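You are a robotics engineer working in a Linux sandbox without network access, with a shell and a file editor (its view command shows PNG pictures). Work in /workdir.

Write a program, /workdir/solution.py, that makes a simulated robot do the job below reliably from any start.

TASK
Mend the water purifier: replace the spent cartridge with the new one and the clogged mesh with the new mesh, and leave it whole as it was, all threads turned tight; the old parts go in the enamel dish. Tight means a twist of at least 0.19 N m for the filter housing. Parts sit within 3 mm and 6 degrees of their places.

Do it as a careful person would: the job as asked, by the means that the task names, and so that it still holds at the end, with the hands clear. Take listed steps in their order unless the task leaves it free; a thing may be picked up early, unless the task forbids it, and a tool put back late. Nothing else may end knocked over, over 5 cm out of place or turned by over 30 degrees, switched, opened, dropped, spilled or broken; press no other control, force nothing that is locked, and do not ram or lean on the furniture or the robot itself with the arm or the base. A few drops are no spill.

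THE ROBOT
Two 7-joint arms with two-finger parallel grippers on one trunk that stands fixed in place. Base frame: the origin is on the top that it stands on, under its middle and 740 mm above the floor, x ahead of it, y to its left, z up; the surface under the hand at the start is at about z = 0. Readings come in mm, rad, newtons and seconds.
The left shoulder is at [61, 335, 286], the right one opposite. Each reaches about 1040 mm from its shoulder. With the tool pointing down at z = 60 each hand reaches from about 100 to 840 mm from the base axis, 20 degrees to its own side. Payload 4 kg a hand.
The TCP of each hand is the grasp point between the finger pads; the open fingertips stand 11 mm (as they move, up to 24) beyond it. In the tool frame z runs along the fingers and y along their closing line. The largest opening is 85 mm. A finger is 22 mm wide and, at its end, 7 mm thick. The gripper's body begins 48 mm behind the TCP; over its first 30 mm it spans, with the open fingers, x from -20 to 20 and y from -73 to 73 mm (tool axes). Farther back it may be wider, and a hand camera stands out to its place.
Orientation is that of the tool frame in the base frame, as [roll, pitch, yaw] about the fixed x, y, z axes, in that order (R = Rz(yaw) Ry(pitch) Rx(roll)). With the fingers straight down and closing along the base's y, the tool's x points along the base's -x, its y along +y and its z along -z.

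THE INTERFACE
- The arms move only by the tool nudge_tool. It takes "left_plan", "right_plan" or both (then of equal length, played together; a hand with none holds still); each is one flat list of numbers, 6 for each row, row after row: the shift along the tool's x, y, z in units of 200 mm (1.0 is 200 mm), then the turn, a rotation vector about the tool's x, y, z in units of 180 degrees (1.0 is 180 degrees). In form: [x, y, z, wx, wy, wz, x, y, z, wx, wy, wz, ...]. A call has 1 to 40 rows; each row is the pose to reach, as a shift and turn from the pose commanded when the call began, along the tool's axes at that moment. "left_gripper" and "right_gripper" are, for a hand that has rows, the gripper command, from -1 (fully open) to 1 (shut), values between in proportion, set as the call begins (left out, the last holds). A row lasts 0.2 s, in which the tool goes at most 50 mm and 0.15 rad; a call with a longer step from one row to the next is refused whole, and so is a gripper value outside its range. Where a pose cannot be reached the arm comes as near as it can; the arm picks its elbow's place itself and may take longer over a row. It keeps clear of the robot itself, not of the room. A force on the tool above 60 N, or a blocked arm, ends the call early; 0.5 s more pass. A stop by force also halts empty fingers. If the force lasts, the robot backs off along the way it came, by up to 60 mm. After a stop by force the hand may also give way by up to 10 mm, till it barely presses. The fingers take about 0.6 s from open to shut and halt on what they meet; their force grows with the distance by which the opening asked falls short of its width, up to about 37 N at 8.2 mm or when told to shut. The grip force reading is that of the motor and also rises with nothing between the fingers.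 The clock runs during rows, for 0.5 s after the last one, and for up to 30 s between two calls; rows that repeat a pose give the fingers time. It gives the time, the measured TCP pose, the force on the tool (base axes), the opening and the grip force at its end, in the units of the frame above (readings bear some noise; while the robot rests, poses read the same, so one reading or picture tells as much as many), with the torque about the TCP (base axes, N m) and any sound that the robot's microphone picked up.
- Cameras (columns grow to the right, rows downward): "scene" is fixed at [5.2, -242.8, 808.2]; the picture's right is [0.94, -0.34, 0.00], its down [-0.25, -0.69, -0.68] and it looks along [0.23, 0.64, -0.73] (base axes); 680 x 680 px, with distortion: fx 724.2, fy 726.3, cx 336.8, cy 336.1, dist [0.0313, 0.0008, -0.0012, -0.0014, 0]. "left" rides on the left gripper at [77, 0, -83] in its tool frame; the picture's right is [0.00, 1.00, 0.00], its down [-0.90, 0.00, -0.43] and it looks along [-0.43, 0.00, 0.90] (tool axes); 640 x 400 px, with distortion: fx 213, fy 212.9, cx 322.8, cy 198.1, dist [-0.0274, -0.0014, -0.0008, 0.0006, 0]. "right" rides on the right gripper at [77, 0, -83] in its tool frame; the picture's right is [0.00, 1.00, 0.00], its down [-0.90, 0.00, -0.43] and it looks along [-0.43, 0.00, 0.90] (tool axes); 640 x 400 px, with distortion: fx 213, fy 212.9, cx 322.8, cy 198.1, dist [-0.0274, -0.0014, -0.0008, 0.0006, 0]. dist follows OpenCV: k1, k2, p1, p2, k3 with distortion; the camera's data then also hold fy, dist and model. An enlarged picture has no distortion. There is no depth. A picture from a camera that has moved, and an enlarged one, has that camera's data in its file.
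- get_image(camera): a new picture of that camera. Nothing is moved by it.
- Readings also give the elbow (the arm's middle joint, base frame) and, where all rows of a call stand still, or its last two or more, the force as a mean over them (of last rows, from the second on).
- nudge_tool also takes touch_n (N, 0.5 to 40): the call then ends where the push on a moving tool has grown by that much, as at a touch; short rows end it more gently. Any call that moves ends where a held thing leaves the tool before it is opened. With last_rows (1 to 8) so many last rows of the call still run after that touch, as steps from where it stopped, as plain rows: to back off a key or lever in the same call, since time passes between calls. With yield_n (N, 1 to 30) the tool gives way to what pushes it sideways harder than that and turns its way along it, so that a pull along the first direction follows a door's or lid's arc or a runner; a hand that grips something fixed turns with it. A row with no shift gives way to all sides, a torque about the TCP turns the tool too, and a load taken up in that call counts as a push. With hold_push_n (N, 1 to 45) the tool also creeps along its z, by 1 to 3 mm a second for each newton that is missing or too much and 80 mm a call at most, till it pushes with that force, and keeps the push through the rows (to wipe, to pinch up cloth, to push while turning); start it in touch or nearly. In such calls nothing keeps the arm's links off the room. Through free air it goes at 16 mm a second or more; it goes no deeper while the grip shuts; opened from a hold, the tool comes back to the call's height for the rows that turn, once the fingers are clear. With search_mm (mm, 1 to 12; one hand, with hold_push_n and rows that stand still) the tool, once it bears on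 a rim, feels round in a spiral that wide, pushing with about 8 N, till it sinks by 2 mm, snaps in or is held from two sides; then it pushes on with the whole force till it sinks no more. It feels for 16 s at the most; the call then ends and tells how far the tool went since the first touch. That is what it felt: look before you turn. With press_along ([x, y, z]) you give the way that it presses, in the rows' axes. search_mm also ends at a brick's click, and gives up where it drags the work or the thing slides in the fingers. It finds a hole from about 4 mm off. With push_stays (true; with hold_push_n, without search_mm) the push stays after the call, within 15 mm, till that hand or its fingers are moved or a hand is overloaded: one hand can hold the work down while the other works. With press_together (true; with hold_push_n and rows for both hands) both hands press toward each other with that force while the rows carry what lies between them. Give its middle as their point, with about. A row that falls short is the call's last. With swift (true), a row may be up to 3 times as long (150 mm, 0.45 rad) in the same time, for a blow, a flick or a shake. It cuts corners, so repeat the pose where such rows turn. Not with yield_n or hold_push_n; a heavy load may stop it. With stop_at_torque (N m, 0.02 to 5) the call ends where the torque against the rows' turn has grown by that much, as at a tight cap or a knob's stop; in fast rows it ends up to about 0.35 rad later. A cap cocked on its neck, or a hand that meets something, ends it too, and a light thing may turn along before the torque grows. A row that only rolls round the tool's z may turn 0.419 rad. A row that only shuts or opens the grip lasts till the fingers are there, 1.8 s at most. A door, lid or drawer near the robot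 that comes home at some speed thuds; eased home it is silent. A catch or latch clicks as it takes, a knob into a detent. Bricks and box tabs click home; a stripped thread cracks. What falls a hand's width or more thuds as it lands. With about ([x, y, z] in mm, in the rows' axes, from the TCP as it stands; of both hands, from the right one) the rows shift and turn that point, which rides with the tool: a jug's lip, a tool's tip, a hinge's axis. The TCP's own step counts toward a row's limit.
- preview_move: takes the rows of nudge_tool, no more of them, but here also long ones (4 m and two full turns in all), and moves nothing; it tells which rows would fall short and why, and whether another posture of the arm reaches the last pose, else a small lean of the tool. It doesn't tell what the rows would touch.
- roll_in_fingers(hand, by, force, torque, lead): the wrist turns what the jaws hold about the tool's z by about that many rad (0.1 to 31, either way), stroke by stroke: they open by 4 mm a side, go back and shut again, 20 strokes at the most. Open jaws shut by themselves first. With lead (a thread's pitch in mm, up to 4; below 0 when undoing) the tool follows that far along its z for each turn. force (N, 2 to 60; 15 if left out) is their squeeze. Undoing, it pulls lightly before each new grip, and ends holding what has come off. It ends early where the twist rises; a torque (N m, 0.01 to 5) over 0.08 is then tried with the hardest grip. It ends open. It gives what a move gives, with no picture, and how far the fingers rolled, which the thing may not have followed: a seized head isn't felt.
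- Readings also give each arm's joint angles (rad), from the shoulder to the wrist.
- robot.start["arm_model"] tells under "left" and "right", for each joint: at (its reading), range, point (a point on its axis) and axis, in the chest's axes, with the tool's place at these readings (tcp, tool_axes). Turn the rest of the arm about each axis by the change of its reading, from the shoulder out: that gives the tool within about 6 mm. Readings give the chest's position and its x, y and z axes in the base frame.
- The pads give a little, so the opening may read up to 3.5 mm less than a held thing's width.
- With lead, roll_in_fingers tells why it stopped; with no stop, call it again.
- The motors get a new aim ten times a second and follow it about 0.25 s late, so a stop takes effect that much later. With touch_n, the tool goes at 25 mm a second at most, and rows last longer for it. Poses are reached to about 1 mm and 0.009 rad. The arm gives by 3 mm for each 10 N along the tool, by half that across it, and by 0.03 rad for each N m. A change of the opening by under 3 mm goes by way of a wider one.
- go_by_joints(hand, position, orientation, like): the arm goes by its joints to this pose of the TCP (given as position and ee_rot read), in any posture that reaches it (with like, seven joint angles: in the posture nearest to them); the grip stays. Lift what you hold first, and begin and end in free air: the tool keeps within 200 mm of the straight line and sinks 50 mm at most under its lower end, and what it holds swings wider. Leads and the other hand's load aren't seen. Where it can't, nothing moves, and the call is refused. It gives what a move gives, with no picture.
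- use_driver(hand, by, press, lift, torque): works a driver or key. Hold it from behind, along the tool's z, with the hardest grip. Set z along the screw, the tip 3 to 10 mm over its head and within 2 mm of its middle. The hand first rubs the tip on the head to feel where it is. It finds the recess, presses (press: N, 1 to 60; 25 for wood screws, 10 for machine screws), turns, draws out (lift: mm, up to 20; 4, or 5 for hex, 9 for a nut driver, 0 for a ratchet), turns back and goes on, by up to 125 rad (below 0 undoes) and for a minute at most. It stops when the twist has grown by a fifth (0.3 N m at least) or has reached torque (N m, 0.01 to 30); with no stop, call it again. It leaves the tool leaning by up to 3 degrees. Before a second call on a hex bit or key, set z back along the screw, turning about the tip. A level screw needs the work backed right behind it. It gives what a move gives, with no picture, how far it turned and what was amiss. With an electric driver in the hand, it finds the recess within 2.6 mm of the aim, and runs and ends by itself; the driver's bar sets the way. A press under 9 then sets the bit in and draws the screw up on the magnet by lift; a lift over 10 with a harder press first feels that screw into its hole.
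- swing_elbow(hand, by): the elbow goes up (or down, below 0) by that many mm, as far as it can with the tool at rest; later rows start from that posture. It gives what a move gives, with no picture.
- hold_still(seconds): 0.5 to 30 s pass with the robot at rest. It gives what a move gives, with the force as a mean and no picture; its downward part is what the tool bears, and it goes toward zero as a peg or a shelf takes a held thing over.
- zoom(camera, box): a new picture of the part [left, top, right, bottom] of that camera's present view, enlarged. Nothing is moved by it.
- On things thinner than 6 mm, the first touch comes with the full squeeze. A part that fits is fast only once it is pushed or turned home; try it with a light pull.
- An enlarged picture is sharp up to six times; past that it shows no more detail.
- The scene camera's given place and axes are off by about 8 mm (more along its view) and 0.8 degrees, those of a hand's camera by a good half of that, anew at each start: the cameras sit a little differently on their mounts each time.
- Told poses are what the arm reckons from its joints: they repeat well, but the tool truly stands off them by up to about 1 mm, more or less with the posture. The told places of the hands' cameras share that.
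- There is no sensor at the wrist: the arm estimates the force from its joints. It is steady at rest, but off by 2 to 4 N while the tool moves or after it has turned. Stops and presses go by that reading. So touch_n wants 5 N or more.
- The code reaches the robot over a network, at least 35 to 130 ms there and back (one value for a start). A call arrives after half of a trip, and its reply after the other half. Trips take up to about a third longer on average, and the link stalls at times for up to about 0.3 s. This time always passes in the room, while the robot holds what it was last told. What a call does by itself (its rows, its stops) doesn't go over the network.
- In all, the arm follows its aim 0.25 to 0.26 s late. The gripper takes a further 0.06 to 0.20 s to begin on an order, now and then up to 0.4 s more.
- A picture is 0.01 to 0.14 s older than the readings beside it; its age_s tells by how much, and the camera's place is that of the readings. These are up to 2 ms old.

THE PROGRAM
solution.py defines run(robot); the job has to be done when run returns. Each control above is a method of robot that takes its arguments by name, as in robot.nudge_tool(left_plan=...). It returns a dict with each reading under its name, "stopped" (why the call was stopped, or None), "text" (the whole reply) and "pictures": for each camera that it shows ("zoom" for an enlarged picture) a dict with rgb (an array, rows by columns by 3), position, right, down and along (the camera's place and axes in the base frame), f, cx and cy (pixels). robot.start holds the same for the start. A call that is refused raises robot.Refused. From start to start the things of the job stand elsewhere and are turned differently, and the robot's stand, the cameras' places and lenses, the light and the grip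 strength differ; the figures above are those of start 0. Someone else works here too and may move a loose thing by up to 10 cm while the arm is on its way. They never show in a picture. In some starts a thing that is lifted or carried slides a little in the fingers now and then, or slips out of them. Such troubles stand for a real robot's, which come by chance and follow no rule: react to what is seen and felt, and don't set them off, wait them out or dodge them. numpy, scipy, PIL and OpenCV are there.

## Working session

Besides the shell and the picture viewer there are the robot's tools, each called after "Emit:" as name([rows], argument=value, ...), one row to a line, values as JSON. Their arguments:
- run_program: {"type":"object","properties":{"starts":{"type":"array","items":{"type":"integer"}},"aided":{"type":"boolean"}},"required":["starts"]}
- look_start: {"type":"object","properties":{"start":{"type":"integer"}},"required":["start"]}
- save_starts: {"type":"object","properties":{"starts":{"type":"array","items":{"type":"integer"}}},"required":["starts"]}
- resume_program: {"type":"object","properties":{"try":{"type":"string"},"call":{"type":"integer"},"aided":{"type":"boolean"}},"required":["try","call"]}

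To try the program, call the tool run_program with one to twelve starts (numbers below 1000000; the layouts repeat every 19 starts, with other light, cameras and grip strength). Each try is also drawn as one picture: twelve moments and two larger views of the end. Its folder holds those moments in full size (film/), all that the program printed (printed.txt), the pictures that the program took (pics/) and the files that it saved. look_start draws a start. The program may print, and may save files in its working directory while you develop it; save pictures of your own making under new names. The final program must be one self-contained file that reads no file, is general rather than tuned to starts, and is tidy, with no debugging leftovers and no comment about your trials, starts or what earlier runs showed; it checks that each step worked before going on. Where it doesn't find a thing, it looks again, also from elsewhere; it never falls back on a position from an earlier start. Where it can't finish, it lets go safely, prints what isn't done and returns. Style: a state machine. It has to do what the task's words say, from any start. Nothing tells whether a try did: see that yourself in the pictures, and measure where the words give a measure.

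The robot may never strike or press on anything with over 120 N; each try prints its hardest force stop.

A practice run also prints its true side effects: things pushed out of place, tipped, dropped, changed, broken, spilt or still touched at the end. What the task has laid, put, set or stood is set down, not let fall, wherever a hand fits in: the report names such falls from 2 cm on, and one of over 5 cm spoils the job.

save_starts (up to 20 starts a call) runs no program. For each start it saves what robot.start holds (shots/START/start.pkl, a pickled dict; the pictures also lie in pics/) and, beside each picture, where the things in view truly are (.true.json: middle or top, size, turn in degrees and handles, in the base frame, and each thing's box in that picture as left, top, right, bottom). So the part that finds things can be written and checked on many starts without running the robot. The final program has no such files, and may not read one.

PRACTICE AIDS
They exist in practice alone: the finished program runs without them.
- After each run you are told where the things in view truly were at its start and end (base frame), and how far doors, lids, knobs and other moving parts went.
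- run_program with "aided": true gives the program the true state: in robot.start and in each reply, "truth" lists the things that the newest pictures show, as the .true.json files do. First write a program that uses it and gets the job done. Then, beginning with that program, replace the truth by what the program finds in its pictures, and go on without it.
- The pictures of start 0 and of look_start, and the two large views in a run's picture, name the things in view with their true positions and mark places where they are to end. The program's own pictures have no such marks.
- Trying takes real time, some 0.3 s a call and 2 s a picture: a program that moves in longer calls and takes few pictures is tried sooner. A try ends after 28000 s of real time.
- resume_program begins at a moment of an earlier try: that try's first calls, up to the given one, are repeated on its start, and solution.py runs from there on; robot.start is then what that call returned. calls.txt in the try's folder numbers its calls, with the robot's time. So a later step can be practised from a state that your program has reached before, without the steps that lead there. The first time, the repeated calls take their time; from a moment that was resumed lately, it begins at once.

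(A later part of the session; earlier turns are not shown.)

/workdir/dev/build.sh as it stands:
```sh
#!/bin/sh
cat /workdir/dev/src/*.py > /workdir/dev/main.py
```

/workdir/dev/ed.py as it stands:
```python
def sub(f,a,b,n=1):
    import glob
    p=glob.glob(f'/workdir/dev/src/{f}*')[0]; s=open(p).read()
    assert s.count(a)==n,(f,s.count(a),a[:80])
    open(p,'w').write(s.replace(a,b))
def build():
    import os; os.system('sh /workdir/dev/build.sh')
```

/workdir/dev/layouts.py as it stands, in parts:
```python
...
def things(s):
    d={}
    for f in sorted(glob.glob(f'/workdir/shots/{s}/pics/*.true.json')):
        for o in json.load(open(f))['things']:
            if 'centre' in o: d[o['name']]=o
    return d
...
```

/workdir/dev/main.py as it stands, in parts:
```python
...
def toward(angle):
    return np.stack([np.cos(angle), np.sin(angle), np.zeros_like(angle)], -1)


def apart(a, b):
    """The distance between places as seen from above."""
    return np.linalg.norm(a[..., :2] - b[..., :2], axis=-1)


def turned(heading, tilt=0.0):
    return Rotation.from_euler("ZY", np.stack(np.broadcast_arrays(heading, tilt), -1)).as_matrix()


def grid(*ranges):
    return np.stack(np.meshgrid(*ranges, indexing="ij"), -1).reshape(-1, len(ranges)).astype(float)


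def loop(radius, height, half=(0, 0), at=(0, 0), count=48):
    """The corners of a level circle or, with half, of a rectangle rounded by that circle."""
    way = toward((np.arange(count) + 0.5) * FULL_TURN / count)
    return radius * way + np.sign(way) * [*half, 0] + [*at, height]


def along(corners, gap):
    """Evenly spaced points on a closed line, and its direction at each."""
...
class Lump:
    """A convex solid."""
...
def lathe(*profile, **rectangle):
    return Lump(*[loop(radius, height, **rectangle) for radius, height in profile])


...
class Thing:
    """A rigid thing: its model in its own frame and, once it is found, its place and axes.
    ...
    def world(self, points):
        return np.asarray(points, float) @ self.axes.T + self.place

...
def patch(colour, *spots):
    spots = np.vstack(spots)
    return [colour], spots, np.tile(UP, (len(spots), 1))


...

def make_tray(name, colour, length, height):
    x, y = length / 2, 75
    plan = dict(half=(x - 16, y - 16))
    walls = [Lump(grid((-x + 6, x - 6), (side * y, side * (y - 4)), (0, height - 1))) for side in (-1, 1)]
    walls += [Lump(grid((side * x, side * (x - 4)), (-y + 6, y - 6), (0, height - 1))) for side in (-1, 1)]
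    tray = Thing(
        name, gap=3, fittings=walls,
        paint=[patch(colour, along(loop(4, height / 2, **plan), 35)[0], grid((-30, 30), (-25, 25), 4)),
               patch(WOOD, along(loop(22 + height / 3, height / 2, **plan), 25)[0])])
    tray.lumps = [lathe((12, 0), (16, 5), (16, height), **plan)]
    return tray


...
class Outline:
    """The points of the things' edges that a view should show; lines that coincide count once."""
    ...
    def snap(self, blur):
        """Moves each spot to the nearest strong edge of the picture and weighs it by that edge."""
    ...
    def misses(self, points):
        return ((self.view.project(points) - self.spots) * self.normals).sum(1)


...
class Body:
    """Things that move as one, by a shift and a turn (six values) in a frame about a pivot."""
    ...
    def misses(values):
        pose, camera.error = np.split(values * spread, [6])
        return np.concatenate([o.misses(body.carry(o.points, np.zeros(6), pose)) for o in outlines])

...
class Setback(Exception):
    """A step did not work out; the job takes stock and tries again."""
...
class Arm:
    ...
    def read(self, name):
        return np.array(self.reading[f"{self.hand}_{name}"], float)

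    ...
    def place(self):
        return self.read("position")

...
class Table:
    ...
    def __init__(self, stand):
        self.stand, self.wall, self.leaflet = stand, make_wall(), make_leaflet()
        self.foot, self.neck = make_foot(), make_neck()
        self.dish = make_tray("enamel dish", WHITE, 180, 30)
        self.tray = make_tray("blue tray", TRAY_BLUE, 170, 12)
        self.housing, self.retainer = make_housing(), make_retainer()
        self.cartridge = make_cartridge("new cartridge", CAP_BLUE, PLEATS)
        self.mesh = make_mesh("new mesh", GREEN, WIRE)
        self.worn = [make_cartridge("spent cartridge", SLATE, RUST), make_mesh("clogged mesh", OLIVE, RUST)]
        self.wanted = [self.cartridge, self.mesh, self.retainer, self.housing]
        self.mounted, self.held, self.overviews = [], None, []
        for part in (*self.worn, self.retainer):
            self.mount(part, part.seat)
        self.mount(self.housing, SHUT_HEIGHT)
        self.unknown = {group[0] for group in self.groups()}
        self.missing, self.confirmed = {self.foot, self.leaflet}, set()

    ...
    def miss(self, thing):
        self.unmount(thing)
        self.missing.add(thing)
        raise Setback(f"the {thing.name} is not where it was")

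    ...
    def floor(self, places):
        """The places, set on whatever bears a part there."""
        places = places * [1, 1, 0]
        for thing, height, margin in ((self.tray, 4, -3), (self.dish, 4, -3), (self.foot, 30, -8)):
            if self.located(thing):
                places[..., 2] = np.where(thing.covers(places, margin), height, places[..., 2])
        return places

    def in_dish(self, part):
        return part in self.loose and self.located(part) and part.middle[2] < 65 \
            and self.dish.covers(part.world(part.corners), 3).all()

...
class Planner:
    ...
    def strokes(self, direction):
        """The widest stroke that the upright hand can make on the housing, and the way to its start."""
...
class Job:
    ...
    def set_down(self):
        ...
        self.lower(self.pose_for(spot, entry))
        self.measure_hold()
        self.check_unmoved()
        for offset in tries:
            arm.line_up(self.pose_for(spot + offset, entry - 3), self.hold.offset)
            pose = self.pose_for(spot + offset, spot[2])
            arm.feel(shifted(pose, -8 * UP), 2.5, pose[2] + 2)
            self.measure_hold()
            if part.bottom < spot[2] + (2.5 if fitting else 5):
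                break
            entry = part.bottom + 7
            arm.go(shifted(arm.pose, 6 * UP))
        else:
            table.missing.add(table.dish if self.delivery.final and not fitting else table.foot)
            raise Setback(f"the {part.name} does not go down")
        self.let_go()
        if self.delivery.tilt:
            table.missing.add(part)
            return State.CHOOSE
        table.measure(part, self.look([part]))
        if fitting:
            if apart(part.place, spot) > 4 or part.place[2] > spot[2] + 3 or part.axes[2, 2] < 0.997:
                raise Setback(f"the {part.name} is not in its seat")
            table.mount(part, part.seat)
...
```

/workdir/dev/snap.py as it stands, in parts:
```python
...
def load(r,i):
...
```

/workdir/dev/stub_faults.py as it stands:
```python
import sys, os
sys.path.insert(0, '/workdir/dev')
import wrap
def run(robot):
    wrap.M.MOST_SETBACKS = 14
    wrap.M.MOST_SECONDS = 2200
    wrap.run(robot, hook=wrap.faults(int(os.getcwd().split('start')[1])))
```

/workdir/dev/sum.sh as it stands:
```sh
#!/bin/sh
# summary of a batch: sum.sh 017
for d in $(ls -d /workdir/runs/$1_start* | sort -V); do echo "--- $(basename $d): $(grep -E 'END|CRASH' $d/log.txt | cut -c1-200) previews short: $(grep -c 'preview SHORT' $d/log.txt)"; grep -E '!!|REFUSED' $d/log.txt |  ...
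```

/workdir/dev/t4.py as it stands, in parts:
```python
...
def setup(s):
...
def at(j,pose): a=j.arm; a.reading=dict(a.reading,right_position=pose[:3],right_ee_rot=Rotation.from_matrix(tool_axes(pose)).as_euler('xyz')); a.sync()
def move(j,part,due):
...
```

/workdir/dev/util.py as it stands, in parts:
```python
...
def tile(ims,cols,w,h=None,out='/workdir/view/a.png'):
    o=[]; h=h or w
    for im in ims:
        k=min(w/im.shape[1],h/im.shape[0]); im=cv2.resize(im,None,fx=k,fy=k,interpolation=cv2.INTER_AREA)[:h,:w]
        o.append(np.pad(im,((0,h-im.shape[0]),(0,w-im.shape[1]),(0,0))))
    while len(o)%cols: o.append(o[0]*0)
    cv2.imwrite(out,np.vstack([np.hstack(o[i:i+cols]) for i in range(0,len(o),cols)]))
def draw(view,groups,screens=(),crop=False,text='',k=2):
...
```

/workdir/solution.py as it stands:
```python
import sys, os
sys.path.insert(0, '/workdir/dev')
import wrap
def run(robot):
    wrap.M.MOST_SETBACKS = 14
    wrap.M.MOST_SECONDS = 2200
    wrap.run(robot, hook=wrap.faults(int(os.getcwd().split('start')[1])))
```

```bash
cd /workdir/dev; sh sum.sh 021; grep -c "== SURVEY" ../runs/021*/log.txt ../runs/022*/log.txt;  grep "refresh" ../runs/022*/log.txt | grep "blue tray" | awk '{print $1,$3,$5,$6,$NF,$(NF-2)}' | sort -k4 | head -20
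```

```text
--- 021_start114:   718 END [] previews short: 0
--- 021_start115:   700 END [] previews short: 0
--- 021_start116:   712 END [] previews short: 0
--- 021_start117:   684 END [] previews short: 0
--- 021_start118:   702 END [] previews short: 0
  378 !! SETBACK the fingers met something on their way to the new mesh
--- 021_start119:   694 END [] previews short: 0
--- 021_start120:   679 END [] previews short: 0
--- 021_start121:   716 END [] previews short: 0
--- 021_start122:   678 END [] previews short: 0
--- 021_start124:   690 END [] previews short: 0
--- 021_start126:   722 END [] previews short: 0
--- 021_start131:   680 END [] previews short: 0
../runs/021_start114/log.txt:1
../runs/021_start115/log.txt:1
../runs/021_start116/log.txt:1
../runs/021_start117/log.txt:1
../runs/021_start118/log.txt:2
../runs/021_start119/log.txt:1
../runs/021_start120/log.txt:1
../runs/021_start121/log.txt:4
../runs/021_start122/log.txt:2
../runs/021_start124/log.txt:1
../runs/021_start126/log.txt:2
../runs/021_start131/log.txt:1
../runs/022_start133/log.txt:15
../runs/022_start134/log.txt:9
../runs/022_start135/log.txt:9
../runs/022_start136/log.txt:3
../runs/022_start137/log.txt:7
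../runs/022_start138/log.txt:16
../runs/022_start139/log.txt:6
../runs/022_start140/log.txt:10
../runs/022_start135/log.txt: s133 v098 q0.26 yaw-90 err[-0.6,-3.0,-0.5]
../runs/022_start140/log.txt: s55 v043 q0.39 yaw-82 err[8.8,-0.8,-0.5]
../runs/022_start133/log.txt: s67 v052 q0.41 yaw-92 err[-3.6,3.5,-0.5]
../runs/022_start138/log.txt: s109 v071 q0.42 yaw-76 err[2.9,2.6,-0.5]
../runs/022_start140/log.txt: s88 v058 q0.45 yaw-82 err[0.3,3.6,-0.5]
../runs/022_start140/log.txt: s271 v160 q0.45 yaw-82 err[2.8,-1.9,-0.5]
../runs/022_start137/log.txt: s214 v135 q0.48 yaw-70(old) err[-0.3,4.8,-0.5]
../runs/022_start140/log.txt: s216 v128 q0.49 yaw-82 err[-2.9,-0.6,-0.5]
../runs/022_start134/log.txt: s233 v148 q0.49 yaw-90 err[-3.2,8.0,-0.5]
../runs/022_start139/log.txt: s159 v105 q0.50 yaw-97 err[0.9,6.0,-0.5]
../runs/022_start137/log.txt: s130 v081 q0.51 yaw-70 err[2.2,3.0,-0.5]
../runs/022_start139/log.txt: s115 v073 q0.52 yaw-97 err[2.9,-0.6,-0.5]
../runs/022_start137/log.txt: s160 v098 q0.53 yaw-70 err[-5.4,4.6,-0.5]
../runs/022_start140/log.txt: s227 v133 q0.53 yaw-82 err[10.6,1.0,-0.5]
../runs/022_start140/log.txt: s235 v138 q0.53 yaw-82 err[4.7,3.0,-0.5]
../runs/022_start135/log.txt: s130 v096 q0.53 yaw-90 err[-2.7,-2.4,-0.5]
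../runs/022_start133/log.txt: s63 v050 q0.53 yaw-92 err[-1.6,2.4,-0.5]
../runs/022_start138/log.txt: s101 v070 q0.54 yaw-76 err[0.2,-0.1,-0.5]
../runs/022_start134/log.txt: s217 v140 q0.54 yaw-90(old) err[-2.4,6.2,-0.5]
../runs/022_start137/log.txt: s38 v032 q0.55 yaw-70 err[4.1,6.9,-0.5]
```

```bash
cd /workdir/dev; cat > /tmp/m.py <<'EOF'
from snap import *
ims=[]
for r,i in (('022_start135',133),('022_start140',55),('022_start133',67),('022_start138',109)):
    d=load(r,i); t=d['things'][0]; o=d['truth']['blue tray']; print(o)
    t.place=np.array([*o['centre'][:2],0.]); t.axes=turned(np.radians(o['yaw']))
    ims.append(draw(d['views'][-1],[d['things']],d['screens'],crop=True,text=f's{i}'))
tile(ims,2,700,500)
EOF
python - < /tmp/m.py
```

```text
{'name': 'blue tray', 'centre': [295.0, -155.0, 6.0], 'size': [170.0, 150.0, 12.0], 'yaw': -90.0, 'tilt': 0, 'foot_top_z': [0.0, 12.0], 'n': 376}
{'name': 'blue tray', 'centre': [255.0, -70.0, 6.0], 'size': [170.0, 150.0, 12.0], 'yaw': -82.0, 'tilt': 0, 'foot_top_z': [0.0, 12.0], 'n': 190}
{'name': 'blue tray', 'centre': [273.0, -86.0, 6.0], 'size': [170.0, 150.0, 12.0], 'yaw': -92.0, 'tilt': 0, 'foot_top_z': [0.0, 12.0], 'n': 213}
{'name': 'blue tray', 'centre': [221.0, -129.0, 6.0], 'size': [170.0, 150.0, 12.0], 'yaw': -76.0, 'tilt': 0, 'foot_top_z': [0.0, 12.0], 'n': 277}
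```

View /workdir/view/a.png

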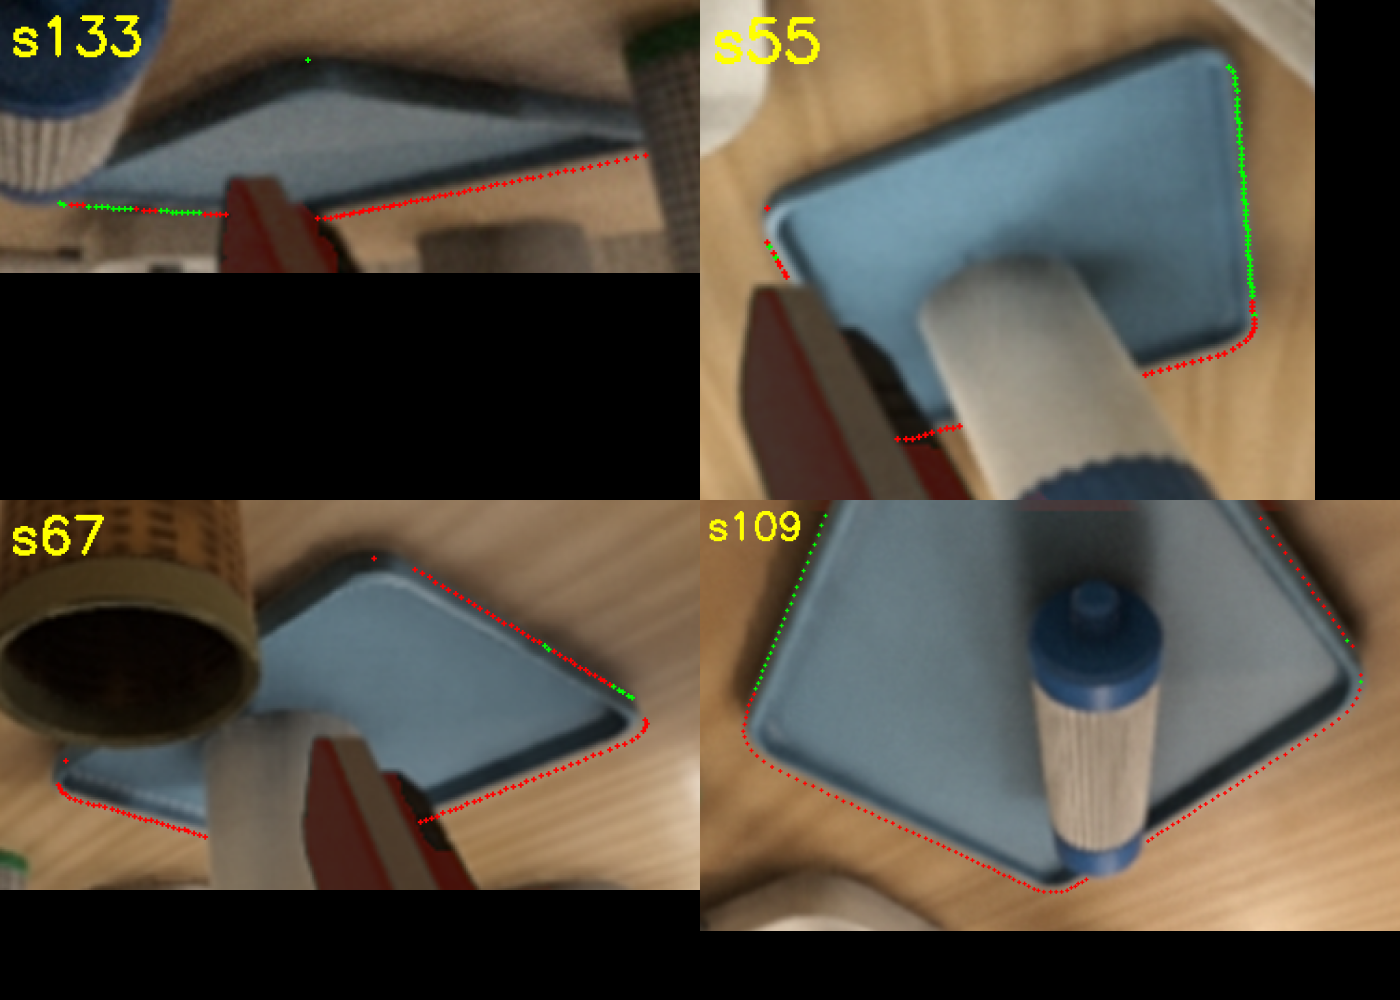

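```bash
cd /workdir/dev; cat > /tmp/m.py <<'EOF'
from snap import *
import re,random
random.seed(0)
for name,L,H in (('blue tray',170,12),('enamel dish',180,30)):
    cases=[]
    for r in sorted(glob.glob('/workdir/runs/021_*')):
        ids=re.findall(r' s(\d+) refresh v\d+ q\S+ \S+ '+name,open(r+'/log.txt').read())
        for i in random.sample(ids,min(3,len(ids))):
            d=load(r,int(i)); o=d['truth'].get(name)
            if o: cases.append((d['views'][-1],d['screens'],o))
    def score(p):
        it,ib,ht,hm,rc=p; x,y=L/2,75
        t=Thing(name,gap=3,lumps=[lathe((rc-ib,0),(rc-it,hm),(rc-it,ht),half=(x-rc,y-rc))]); q=[]
        for v,sc,o in cases:
            t.place=np.array([*o['centre'][:2],0.]); t.axes=turned(np.radians(o['yaw']))
            ol=Outline(v,[t],sc).snap(1)
            q.append((ol.weights/(1+(ol.misses(ol.points)/1.)**2)).mean() if len(ol.points) else 0)
        return np.mean(q)
    p=np.array([0,4,H,5,16.]); best=score(p); print(name,len(cases),best)
    for step in (2,1,.5):
        for _ in range(3):
            for k in range(5):
                for s in (-1,1):
                    q=p.copy(); q[k]+=s*step; sc=score(q)
                    if sc>best: best,p=sc,q
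        print(p,best,flush=True)
EOF
python - < /tmp/m.py
```

```text
blue tray 36 0.3869095926506746
[ 2.  2. 10.  5. 18.] 0.6115498776554502
[ 2.  1. 10.  5. 18.] 0.6194128334297717
[ 1.5  1.   9.   5.  17. ] 0.6264243776079781
enamel dish 36 0.6163246467391159
[ 0.  4. 30.  5. 16.] 0.6163246467391159
[ 0.  3. 30.  5. 17.] 0.617018239704041
[ 0.   3.  30.   5.  16.5] 0.6177133925204534
```

```bash
cd /workdir/dev; cat > /tmp/m.py <<'EOF'
from ed import *
sub('a_','''def make_tray(name, colour, length, height):
    x, y = length / 2, 75
    plan = dict(half=(x - 16, y - 16))
    walls = [Lump(grid((-x + 6, x - 6), (side * y, side * (y - 4)), (0, height - 1))) for side in (-1, 1)]
    walls += [Lump(grid((side * x, side * (x - 4)), (-y + 6, y - 6), (0, height - 1))) for side in (-1, 1)]
    tray = Thing(
        name, gap=3, fittings=walls,
        paint=[patch(colour, along(loop(4, height / 2, **plan), 35)[0], grid((-30, 30), (-25, 25), 4)),
               patch(WOOD, along(loop(22 + height / 3, height / 2, **plan), 25)[0])])
    tray.lumps = [lathe((12, 0), (16, 5), (16, height), **plan)]
    return tray
''','''def make_tray(name, colour, length, width, height):
    """A tray has the outline of a slab, but only its walls are solid."""
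    x, y = length / 2 - 16, width / 2 - 16
    profile = [(16 - height / 10, 0), (16, 5), (16, height)]
    section = [*profile, (12, height), (12, 0)]
    walls = [Lump(*[grid((-x - 9, x + 9), side * (y + out), z) for out, z in section]) for side in (-1, 1)]
    walls += [Lump(*[grid(side * (x + out), (-y - 9, y + 9), z) for out, z in section]) for side in (-1, 1)]
    tray = Thing(
        name, gap=3, fittings=walls,
        paint=[patch(colour, along(loop(4, height / 2, (x, y)), 35)[0], grid((-30, 30), (-25, 25), 4)),
               patch(WOOD, along(loop(22 + height / 3, height / 2, (x, y)), 25)[0])])
    tray.lumps = [lathe(*profile, half=(x, y))]
    return tray
''')
sub('d_','WHITE, 180, 30)','WHITE, 180, 150, 30)')
sub('d_','TRAY_BLUE, 170, 12)','TRAY_BLUE, 167, 147, 10)')
sub('e_','''            if part.bottom < spot[2] + (2.5 if fitting else 5):
''','''            if fitting and part.bottom < spot[2] - 4.5:
                table.miss(table.foot)
            if part.bottom < spot[2] + (2.5 if fitting else 5):
''')
build()
from snap import *
import re
for name in ('blue tray','enamel dish'):
    Q=[];E=[];O=[]
    for r in sorted(glob.glob('/workdir/runs/022_*')):
        for i,q0 in re.findall(r' s(\d+) refresh v\d+ q(\S+) \S+ '+name,open(r+'/log.txt').read()):
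            d=load(r,int(i)); o=d['truth'].get(name); t=d['things'][0]
            if not o or apart(t.place,np.array(o['centre']))>12: continue
            t.place=np.array([*o['centre'][:2],0.])+[1.5,-1.5,0]; t.axes=turned(np.radians(o['yaw']))
            Q.append(fit(Body([t],t.middle),d['views'],d['screens'],d['span'])); E.append(apart(t.place,np.array(o['centre']))); O.append(float(q0))
    print(name,len(Q),'old',np.percentile(O,[0,2,10,50]),'new',np.percentile(Q,[0,2,10,50]),np.percentile(E,[50,90,100]))
EOF
python - < /tmp/m.py; grep -h -B1 "nudge {plan:1,gripper" ../runs/021*/log.txt | grep measure_hold | awk '{print $7,$8,$9}' | sed -E 's/\[[^,]*,[^,]*,([^]]*)\].*/ \1/' | sort | awk '{k=$1; if(NF>2)k=$1 $2; a[k]=a[k]" "$NF} END{for(k in a)print k,a[k]}'
```

```text
blue tray 169 old [0.26 0.43 0.54 0.68] new [0.47 0.59 0.7  0.82] [2.7  3.89 8.26]
enamel dish 153 old [0.45 0.58 0.67 0.8 ] new [0.41 0.62 0.67 0.79] [1.79 2.59 5.5 ]
spentcartridge  2.6 2.7 3.0 3.1 3.1 3.1 3.2 3.2 3.2 3.3 3.5 3.5
retainer  -0.0 -0.0 -0.1 -0.1 -0.1 -0.1 -0.2 -0.3 -0.5 0.1 0.1 0.3 121.5 121.6 121.7 121.8 121.9 121.9 122.0 122.0 122.1 122.2 122.3 122.4
cloggedmesh  2.7 2.8 2.8 2.8 2.8 2.8 2.9 2.9 3.1 3.2 3.3 3.6
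newcartridge  28.7 28.7 28.8 28.9 29.1 29.2 29.2 29.2 29.3 29.4 29.8 30.2
newmesh  26.4 26.6 26.8 26.9 27.5 28.0 28.0 28.3 28.6 28.7 29.1 29.4
filterhousing  -0.0 -0.1 -0.3 -0.4 -0.4 -0.5 -0.6 -0.8 0.2 3.5 3.6 3.6 38.2 38.3 38.5 38.5 38.5 38.5 38.6 38.6 38.6 38.7 38.8 38.9
```

```bash
cd /workdir/dev; cat > /tmp/m.py <<'EOF'
from ed import *
sub('e_','spot[2] - 4.5:','spot[2] - 6:')
sub('e_','''            table.missing.add(table.dish if self.delivery.final and not fitting else table.foot)
''','''            table.missing.add(table.dish if self.delivery.final and not fitting else table.foot)
            self.due = part in table.worn
''')
build()
EOF
python - < /tmp/m.py
cat > t8.py <<'EOF'
# offline planner check with things moved by up to 100 mm: t8.py a b
from t4 import *
tally=collections.Counter()
for n in range(int(sys.argv[1]),int(sys.argv[2])):
    s=n%19; j=setup(s); t=j.table; t0=time.time(); out=[]; rng=np.random.default_rng(n); k=rng.choice([0,2,3,4,4,4,5,5,5,6,7])
    def shift(things):
        for _ in range(500):
            d=toward(rng.uniform(0,6.28))*rng.uniform(40,100)
            pts=np.vstack([x.world(l.corners) for x in things for l in x.solids])+d+[0,0,3]
            if t.gap(pts,things).min()>3 and pts[:,0].min()>-80: break
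        else: return
        for x in things: x.place=x.place+d
        if isinstance(things[0],Part): x.place=t.floor(x.place)
        out.append(f'MOVE {things[0].name} {d[:2].round()} to {things[0].place.round()}')
    try:
        if k==0: shift(t.purifier)
        h,sw,way=j.planner.strokes(1); at(j,way[-1])
        for i,(part,due) in enumerate(((t.housing,0),(t.retainer,0),(t.worn[1],1),(t.worn[0],1),*[(p,1) for p in t.wanted])):
            if i==k and k: shift([t.dish]+[p for p in t.worn if t.in_dish(p)] if k<4 else [part])
            for _ in range(7):
                final,txt=move(j,part,due)
                if i==k or final is None: out.append(txt)
                if final or not due and final is not None: break
            else: raise Setback('loop')
        h,sw,way=j.planner.strokes(-1)
        tally['ok']+=1
    except Setback as e: out.append('!!'+str(e)); tally['bad']+=1
    if len(out)>2 or '!!' in out[-1]: print(n,f'{time.time()-t0:.0f}s',' | '.join(out),flush=True)
print(tally)
EOF
(OMP_NUM_THREADS=1 python t8.py 0 95 > /tmp/a.txt 2>&1 & OMP_NUM_THREADS=1 python t8.py 95 190 > /tmp/b.txt 2>&1; wait); cat /tmp/a.txt /tmp/b.txt | cut -c1-250
```

```text
Counter({'ok': 95})
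Counter({'ok': 95})
```

```bash
cd /workdir/dev; (OMP_NUM_THREADS=1 python t6.py '021_start11*' > /tmp/a.txt 2>&1 & OMP_NUM_THREADS=1 python t6.py '021_start1[23]*' > /tmp/b.txt 2>&1; wait); cat /tmp/a.txt /tmp/b.txt | sed -E 's/OLD[^|]*\|//; s/ +/ /g' | cut -c1-420
```

```text
021_start114 [-0.1 0.1 -0.06] puri 0.48/0.72 e2 y-0 25s | leaf 0.61/0.83 e5 y-1 2s | CAL 0.69 [-5.54 4.01 -5.25 2.35 2.83 2.46 -0.36] | puri 0.77/0.80 e2 y-0 8s | leaf 0.87/0.81 e1 y0 1s | dish 0.81/0.70 e1 y0 3s | tray 0.90/0.91 e3 y-0 3s | cart 0.66/0.75 e1 1s | mesh 0.51/0.54 e1 1s 305 MB
021_start115 [-0.05 0.09 -0.22] puri 0.49/0.76 e1 y1 21s | leaf 0.54/0.93 e1 y1 2s | CAL 0.71 [-4.21 -2.48 3.06 -0.66 2.07 1.41 0.1 ] | puri 0.71/0.76 e1 y-0 7s | leaf 0.87/0.92 e1 y0 1s | dish 0.61/0.83 e0 y2 3s | tray 0.77/0.82 e1 y0 2s | cart 0.58/0.75 e2 1s | mesh 0.51/0.53 e1 1s 305 MB
021_start116 [-0.02 0.02 -0.21] puri 0.46/0.78 e4 y4 22s | leaf 0.50/0.88 e2 y2 4s | CAL 0.71 [-2.65 -0.41 5.17 -6.25 9.65 -2.57 -0.03] | puri 0.77/0.80 e1 y1 8s | leaf 0.88/0.90 e1 y1 1s | dish 0.79/0.80 e1 y-1 3s | tray 0.87/0.91 e1 y-0 3s | cart 0.62/0.78 e2 1s | mesh 0.52/0.56 e2 1s 306 MB
021_start117 [-0.06 0.09 -0.01] puri 0.38/0.68 e10 y0 20s | leaf 0.43/0.79 e8 y-2 5s | CAL 0.73 [ 6.82 6.19 0.7 0.71 -3.88 5.91 -0.31] | puri 0.81/0.77 e1 y0 7s | leaf 0.83/0.83 e0 y0 2s | dish 0.64/0.73 e1 y0 2s | tray 0.87/0.86 e1 y0 2s | cart 0.70/0.79 e1 1s | mesh 0.53/0.51 e1 1s 306 MB
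021_start118 [-0.04 0.06 -0.26] puri 0.69/0.80 e1 y-1 9s | leaf 0.71/0.85 e2 y0 2s | CAL 0.73 [ 3.34 -0.98 3.21 0.61 -6.02 -5.36 0.17] | puri 0.76/0.80 e1 y-1 7s | leaf 0.88/0.84 e2 y0 1s | dish 0.83/0.77 e2 y-0 3s | tray 0.84/0.88 e0 y0 2s | cart 0.66/0.79 e1 2s | mesh 0.54/0.36 e0 2s 306 MB
021_start119 [-0.07 0.09 -0.04] puri 0.53/0.73 e5 y2 22s | leaf 0.61/0.85 e5 y-0 2s | CAL 0.71 [ 1.89 0.81 -2.83 -0.6 4.99 7.66 -0.51] | puri 0.77/0.81 e2 y-0 8s | leaf 0.88/0.84 e2 y-0 1s | dish 0.83/0.72 e2 y-0 3s | tray 0.87/0.80 e2 y-0 3s | cart 0.70/0.63 e2 2s | mesh 0.56/0.52 e2 1s 310 MB
021_start120 [-0.02 0.05 -0.27] puri 0.49/0.76 e3 y-0 24s | leaf 0.66/0.90 e2 y0 2s | CAL 0.75 [ 0.34 -3.69 -6.92 -9.06 3.49 5.81 -0.28] | puri 0.80/0.80 e2 y-0 8s | leaf 0.92/0.89 e2 y0 2s | dish 0.83/0.78 e1 y0 3s | tray 0.85/0.97 e2 y-0 3s | cart 0.69/0.67 e1 2s | mesh 0.59/0.54 e2 1s 291 MB
021_start121 [-0.09 0.13 0.06] puri 0.60/0.80 e3 y0 11s | leaf 0.76/0.80 e3 y-0 2s | CAL 0.73 [-0.05 -3.22 -1.53 -3.13 0.93 4.78 -0.25] | puri 0.76/0.79 e2 y-1 8s | leaf 0.89/0.81 e4 y-0 2s | dish 0.88/0.72 e4 y-0 3s | tray 0.92/0.86 e3 y0 3s | cart 0.69/0.76 e3 1s | mesh 0.60/0.49 e3 1s 295 MB
021_start122 [-0.05 0.03 -0.02] puri 0.39/0.64 e5 y3 21s | leaf 0.43/0.81 e3 y0 4s | CAL 0.76 [ 4.59 3.35 -6.06 -5.08 -1.47 2.74 -0.23] | puri 0.81/0.81 e3 y1 8s | leaf 0.90/0.85 e1 y0 2s | dish 0.86/0.78 e1 y0 3s | tray 0.85/0.90 e3 y-1 3s | cart 0.68/0.82 e1 2s | mesh 0.59/0.50 e2 1s 295 MB
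021_start124 [-0.04 0.03 -0.08] puri 0.36/0.69 e8 y-1 21s | leaf 0.46/0.83 e10 y-2 4s | CAL 0.76 [ 4.05 2.31 8.86 -5.28 5.66 -1.38 0.2 ] | puri 0.80/0.82 e0 y-0 8s | leaf 0.87/0.87 e1 y-0 1s | dish 0.80/0.74 e1 y0 3s | tray 0.91/0.85 e1 y0 3s | cart 0.69/0.82 e1 1s | mesh 0.56/0.38 e1 1s 295 MB
021_start126 [-0.07 0.13 -0.09] puri 0.51/0.67 e3 y-1 21s | leaf 0.64/0.81 e3 y0 2s | CAL 0.78 [-2.34 1.22 0.92 -5.54 4.41 5.53 -0.88] | puri 0.82/0.76 e2 y-1 8s | leaf 0.81/0.83 e3 y0 2s | dish 0.82/0.75 e2 y1 3s | tray 0.78/0.75 e2 y-0 3s | cart 0.70/0.73 e1 2s | mesh 0.65/0.52 e2 1s 295 MB
021_start131 [-0.06 0.06 -0. ] puri 0.49/0.57 e2 y1 22s | leaf 0.47/0.79 e1 y1 5s | CAL 0.74 [-0.55 2.32 -7.13 -8.87 -6.52 -0.34 -0.28] | puri 0.80/0.77 e2 y-1 8s | leaf 0.90/0.80 e2 y-1 1s | dish 0.84/0.72 e2 y-1 3s | tray 0.84/0.87 e1 y0 3s | cart 0.70/0.87 e2 2s | mesh 0.61/0.42 e2 1s 307 MB
```

```bash
cd /workdir; cp dev/stub_faults.py solution.py; df -h /workdir | tail -1; du -sh runs
```

```text
/dev/vda        252G   11G   72G  13% /
8.7G	runs
```

Emit:
run_program(starts=[133,136,138,141,142,143,144,145], aided=true)

```text
start 133: the program ran to its end; ended at 764 s after 479 calls; force stops 0; side effects: purifier spent is still touched; purifier spent was dropped, not set down; picture: runs/023_start133/film.png
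truly, at the start (base frame, mm): purifier foot middle [177.0, 160.0, 56.0], turned -89.0 degrees; cartridge middle [349.0, 188.0, 51.0], turned -157.0 degrees; mesh middle [316.0, 118.0, 40.0], turned -151.0 degrees; filter housing middle [175.0, 180.0, 92.0], turned -89.0 degrees; enamel dish top [291.0, 385.0, 4.0], turned -92.0 degrees; water purifier leaflet middle [535.0, 134.0, 133.0], turned -98.0 degrees; enamel dish middle [291.0, 385.0, 15.0], turned -92.0 degrees; blue tray middle [273.0, -86.0, 6.0], turned -92.0 degrees
truly, at the end (base frame, mm): purifier foot middle [176.0, 161.0, 56.0], turned -89.0 degrees; cartridge middle [349.0, 188.0, 51.0], turned -157.0 degrees; mesh middle [316.0, 118.0, 40.0], turned -151.0 degrees; retainer middle [67.0, 180.0, 9.0], turned -10.0 degrees; filter housing middle [283.0, -72.0, 66.0], turned -163.0 degrees; spent cartridge middle [66.0, 619.0, 19.0], turned 71.0 degrees; clogged mesh middle [290.0, 344.0, 44.0], turned 179.0 degrees; enamel dish top [291.0, 385.0, 4.0], turned -92.0 degrees; enamel dish middle [291.0, 385.0, 15.0], turned -92.0 degrees

start 136: the program ran to its end; ended at 1157 s after 734 calls; force stops 0; side effects: none; picture: runs/023_start136/film.png
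truly, at the start (base frame, mm): purifier foot middle [248.0, 184.0, 56.0], turned -120.0 degrees; cartridge middle [102.0, -180.0, 51.0], turned 10.0 degrees; mesh middle [308.0, 47.0, 40.0], turned 33.0 degrees; filter housing middle [257.0, 202.0, 92.0], turned -120.0 degrees; enamel dish top [460.0, 293.0, 4.0], turned -138.0 degrees; water purifier leaflet middle [462.0, -61.0, 133.0], turned -143.0 degrees; blue tray middle [167.0, -23.0, 6.0], turned -135.0 degrees; enamel dish middle [460.0, 293.0, 15.0], turned -138.0 degrees
truly, at the end (base frame, mm): purifier foot middle [250.0, 187.0, 56.0], turned -120.0 degrees; mesh middle [260.0, 205.0, 70.0], turned 21.0 degrees; filter housing middle [259.0, 205.0, 92.0], turned -160.0 degrees; spent cartridge middle [490.0, 319.0, 55.0], turned 71.0 degrees; clogged mesh middle [426.0, 268.0, 44.0], turned 94.0 degrees; enamel dish top [460.0, 293.0, 4.0], turned -138.0 degrees; water purifier leaflet middle [462.0, -61.0, 133.0], turned -143.0 degrees; blue tray middle [167.0, -23.0, 6.0], turned -135.0 degrees

start 138: the program ran to its end; ended at 1126 s after 715 calls; force stops 0; side effects: none; picture: runs/023_start138/film.png
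truly, at the start (base frame, mm): purifier foot middle [157.0, 110.0, 56.0], turned -94.0 degrees; cartridge middle [132.0, -164.0, 51.0], turned 8.0 degrees; mesh middle [283.0, 38.0, 40.0], turned 26.0 degrees; filter housing middle [157.0, 130.0, 92.0], turned -94.0 degrees; enamel dish top [209.0, 345.0, 4.0], turned -88.0 degrees; water purifier leaflet middle [504.0, 113.0, 133.0], turned -93.0 degrees; blue tray middle [221.0, -129.0, 6.0], turned -76.0 degrees; enamel dish middle [209.0, 345.0, 15.0], turned -88.0 degrees
truly, at the end (base frame, mm): purifier foot middle [157.0, 113.0, 56.0], turned -95.0 degrees; mesh middle [158.0, 133.0, 70.0], turned 93.0 degrees; filter housing middle [157.0, 133.0, 92.0], turned -17.0 degrees; spent cartridge middle [209.0, 385.0, 55.0], turned -72.0 degrees; clogged mesh middle [211.0, 306.0, 44.0], turned -105.0 degrees; enamel dish top [209.0, 345.0, 4.0], turned -88.0 degrees; blue tray middle [221.0, -129.0, 6.0], turned -76.0 degrees; water purifier leaflet middle [504.0, 113.0, 133.0], turned -93.0 degrees

start 141: the program ran to its end; ended at 1365 s after 861 calls; force stops 0; side effects: purifier scrap was pushed out of place; purifier scrap was dropped, not set down; picture: runs/023_start141/film.png
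truly, at the start (base frame, mm): purifier foot middle [222.0, 56.0, 56.0], turned -80.0 degrees; cartridge middle [276.0, -168.0, 55.0], turned 52.0 degrees; mesh middle [148.0, -118.0, 40.0], turned -74.0 degrees; filter housing middle [217.0, 76.0, 92.0], turned -80.0 degrees; enamel dish top [286.0, 292.0, 4.0], turned -88.0 degrees; water purifier leaflet middle [515.0, 64.0, 133.0], turned -95.0 degrees; blue tray middle [306.0, -152.0, 6.0], turned -89.0 degrees; enamel dish middle [286.0, 292.0, 15.0], turned -88.0 degrees
truly, at the end (base frame, mm): purifier foot middle [222.0, 60.0, 56.0], turned -79.0 degrees; cartridge middle [217.0, 79.0, 81.0], turned 86.0 degrees; filter housing middle [216.0, 79.0, 92.0], turned 75.0 degrees; spent cartridge middle [154.0, 258.0, 55.0], turned -169.0 degrees; clogged mesh middle [216.0, 238.0, 26.0], turned 169.0 degrees; enamel dish top [192.0, 245.0, 4.0], turned -18.0 degrees; blue tray middle [306.0, -152.0, 6.0], turned -89.0 degrees; water purifier leaflet middle [515.0, 64.0, 133.0], turned -95.0 degrees

start 142: the program ran to its end; ended at 1028 s after 621 calls; force stops 0; side effects: none; picture: runs/023_start142/film.png
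truly, at the start (base frame, mm): purifier foot middle [189.0, 105.0, 56.0], turned -150.0 degrees; cartridge middle [261.0, -32.0, 51.0], turned 90.0 degrees; mesh middle [112.0, -169.0, 44.0], turned -171.0 degrees; filter housing middle [205.0, 116.0, 92.0], turned -150.0 degrees; enamel dish top [415.0, 215.0, 4.0], turned -154.0 degrees; water purifier leaflet middle [431.0, -95.0, 133.0], turned -137.0 degrees; enamel dish middle [415.0, 215.0, 15.0], turned -154.0 degrees
truly, at the end (base frame, mm): purifier foot middle [190.0, 106.0, 56.0], turned -150.0 degrees; cartridge middle [207.0, 117.0, 81.0], turned 101.0 degrees; filter housing middle [206.0, 117.0, 92.0], turned 59.0 degrees; spent cartridge middle [449.0, 231.0, 55.0], turned -38.0 degrees; clogged mesh middle [378.0, 197.0, 44.0], turned 154.0 degrees; enamel dish top [415.0, 215.0, 4.0], turned -155.0 degrees; water purifier leaflet middle [431.0, -95.0, 133.0], turned -137.0 degrees; blue tray middle [84.0, -131.0, 6.0], turned -121.0 degrees

start 143: the program ran to its end; ended at 937 s after 606 calls; force stops 0; side effects: purifier spent was dropped, not set down; picture: runs/023_start143/film.png
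truly, at the start (base frame, mm): purifier foot middle [202.0, 118.0, 56.0], turned -89.0 degrees; cartridge middle [153.0, -277.0, 51.0], turned 119.0 degrees; mesh middle [227.0, -92.0, 44.0], turned 115.0 degrees; filter housing middle [201.0, 138.0, 92.0], turned -89.0 degrees; enamel dish top [281.0, 336.0, 4.0], turned -93.0 degrees; water purifier leaflet middle [503.0, 81.0, 133.0], turned -95.0 degrees; blue tray middle [235.0, -100.0, 6.0], turned -87.0 degrees; enamel dish middle [281.0, 336.0, 15.0], turned -93.0 degrees
truly, at the end (base frame, mm): purifier foot middle [202.0, 117.0, 56.0], turned -91.0 degrees; filter housing middle [200.0, 137.0, 92.0], turned -117.0 degrees; spent cartridge middle [229.0, 337.0, 23.0], turned 177.0 degrees; clogged mesh middle [281.0, 297.0, 44.0], turned 180.0 degrees; enamel dish top [281.0, 337.0, 4.0], turned -93.0 degrees; blue tray middle [235.0, -100.0, 6.0], turned -87.0 degrees; water purifier leaflet middle [503.0, 81.0, 133.0], turned -95.0 degrees

start 144: the program ran to its end; ended at 1116 s after 653 calls; force stops 0; side effects: purifier clogged was dropped, not set down; picture: runs/023_start144/film.png
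truly, at the start (base frame, mm): purifier foot middle [307.0, 116.0, 56.0], turned -118.0 degrees; cartridge middle [232.0, -70.0, 55.0], turned -71.0 degrees; mesh middle [142.0, -52.0, 44.0], turned 137.0 degrees; filter housing middle [315.0, 135.0, 92.0], turned -118.0 degrees; enamel dish top [452.0, 299.0, 4.0], turned -131.0 degrees; water purifier leaflet middle [450.0, -72.0, 133.0], turned -137.0 degrees; blue tray middle [179.0, -53.0, 6.0], turned -138.0 degrees; enamel dish middle [452.0, 299.0, 15.0], turned -131.0 degrees
truly, at the end (base frame, mm): purifier foot middle [309.0, 120.0, 56.0], turned -118.0 degrees; cartridge middle [317.0, 138.0, 81.0], turned -60.0 degrees; mesh middle [316.0, 138.0, 70.0], turned -179.0 degrees; filter housing middle [317.0, 138.0, 92.0], turned -165.0 degrees; spent cartridge middle [426.0, 269.0, 55.0], turned 62.0 degrees; clogged mesh middle [496.0, 279.0, 26.0], turned -40.0 degrees; enamel dish top [452.0, 299.0, 4.0], turned -131.0 degrees; water purifier leaflet middle [451.0, -73.0, 133.0], turned -137.0 degrees; blue tray middle [179.0, -53.0, 6.0], turned -138.0 degrees

start 145: the program ran to its end; ended at 1015 s after 660 calls; force stops 0; side effects: none; picture: runs/023_start145/film.png
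truly, at the start (base frame, mm): purifier foot middle [244.0, 47.0, 56.0], turned -151.0 degrees; cartridge middle [60.0, -129.0, 55.0], turned -128.0 degrees; mesh middle [20.0, -231.0, 40.0], turned 26.0 degrees; filter housing middle [261.0, 58.0, 92.0], turned -151.0 degrees; enamel dish top [390.0, 229.0, 4.0], turned -140.0 degrees; water purifier leaflet middle [422.0, -115.0, 133.0], turned -139.0 degrees; enamel dish middle [390.0, 229.0, 15.0], turned -140.0 degrees; blue tray middle [99.0, -106.0, 6.0], turned -135.0 degrees
truly, at the end (base frame, mm): purifier foot middle [241.0, 51.0, 56.0], turned -160.0 degrees; filter housing middle [259.0, 59.0, 92.0], turned 159.0 degrees; spent cartridge middle [419.0, 254.0, 23.0], turned -136.0 degrees; clogged mesh middle [359.0, 204.0, 44.0], turned -162.0 degrees; enamel dish top [390.0, 229.0, 4.0], turned -140.0 degrees; water purifier leaflet middle [424.0, -117.0, 133.0], turned -139.0 degrees; blue tray middle [99.0, -106.0, 6.0], turned -135.0 degrees
```

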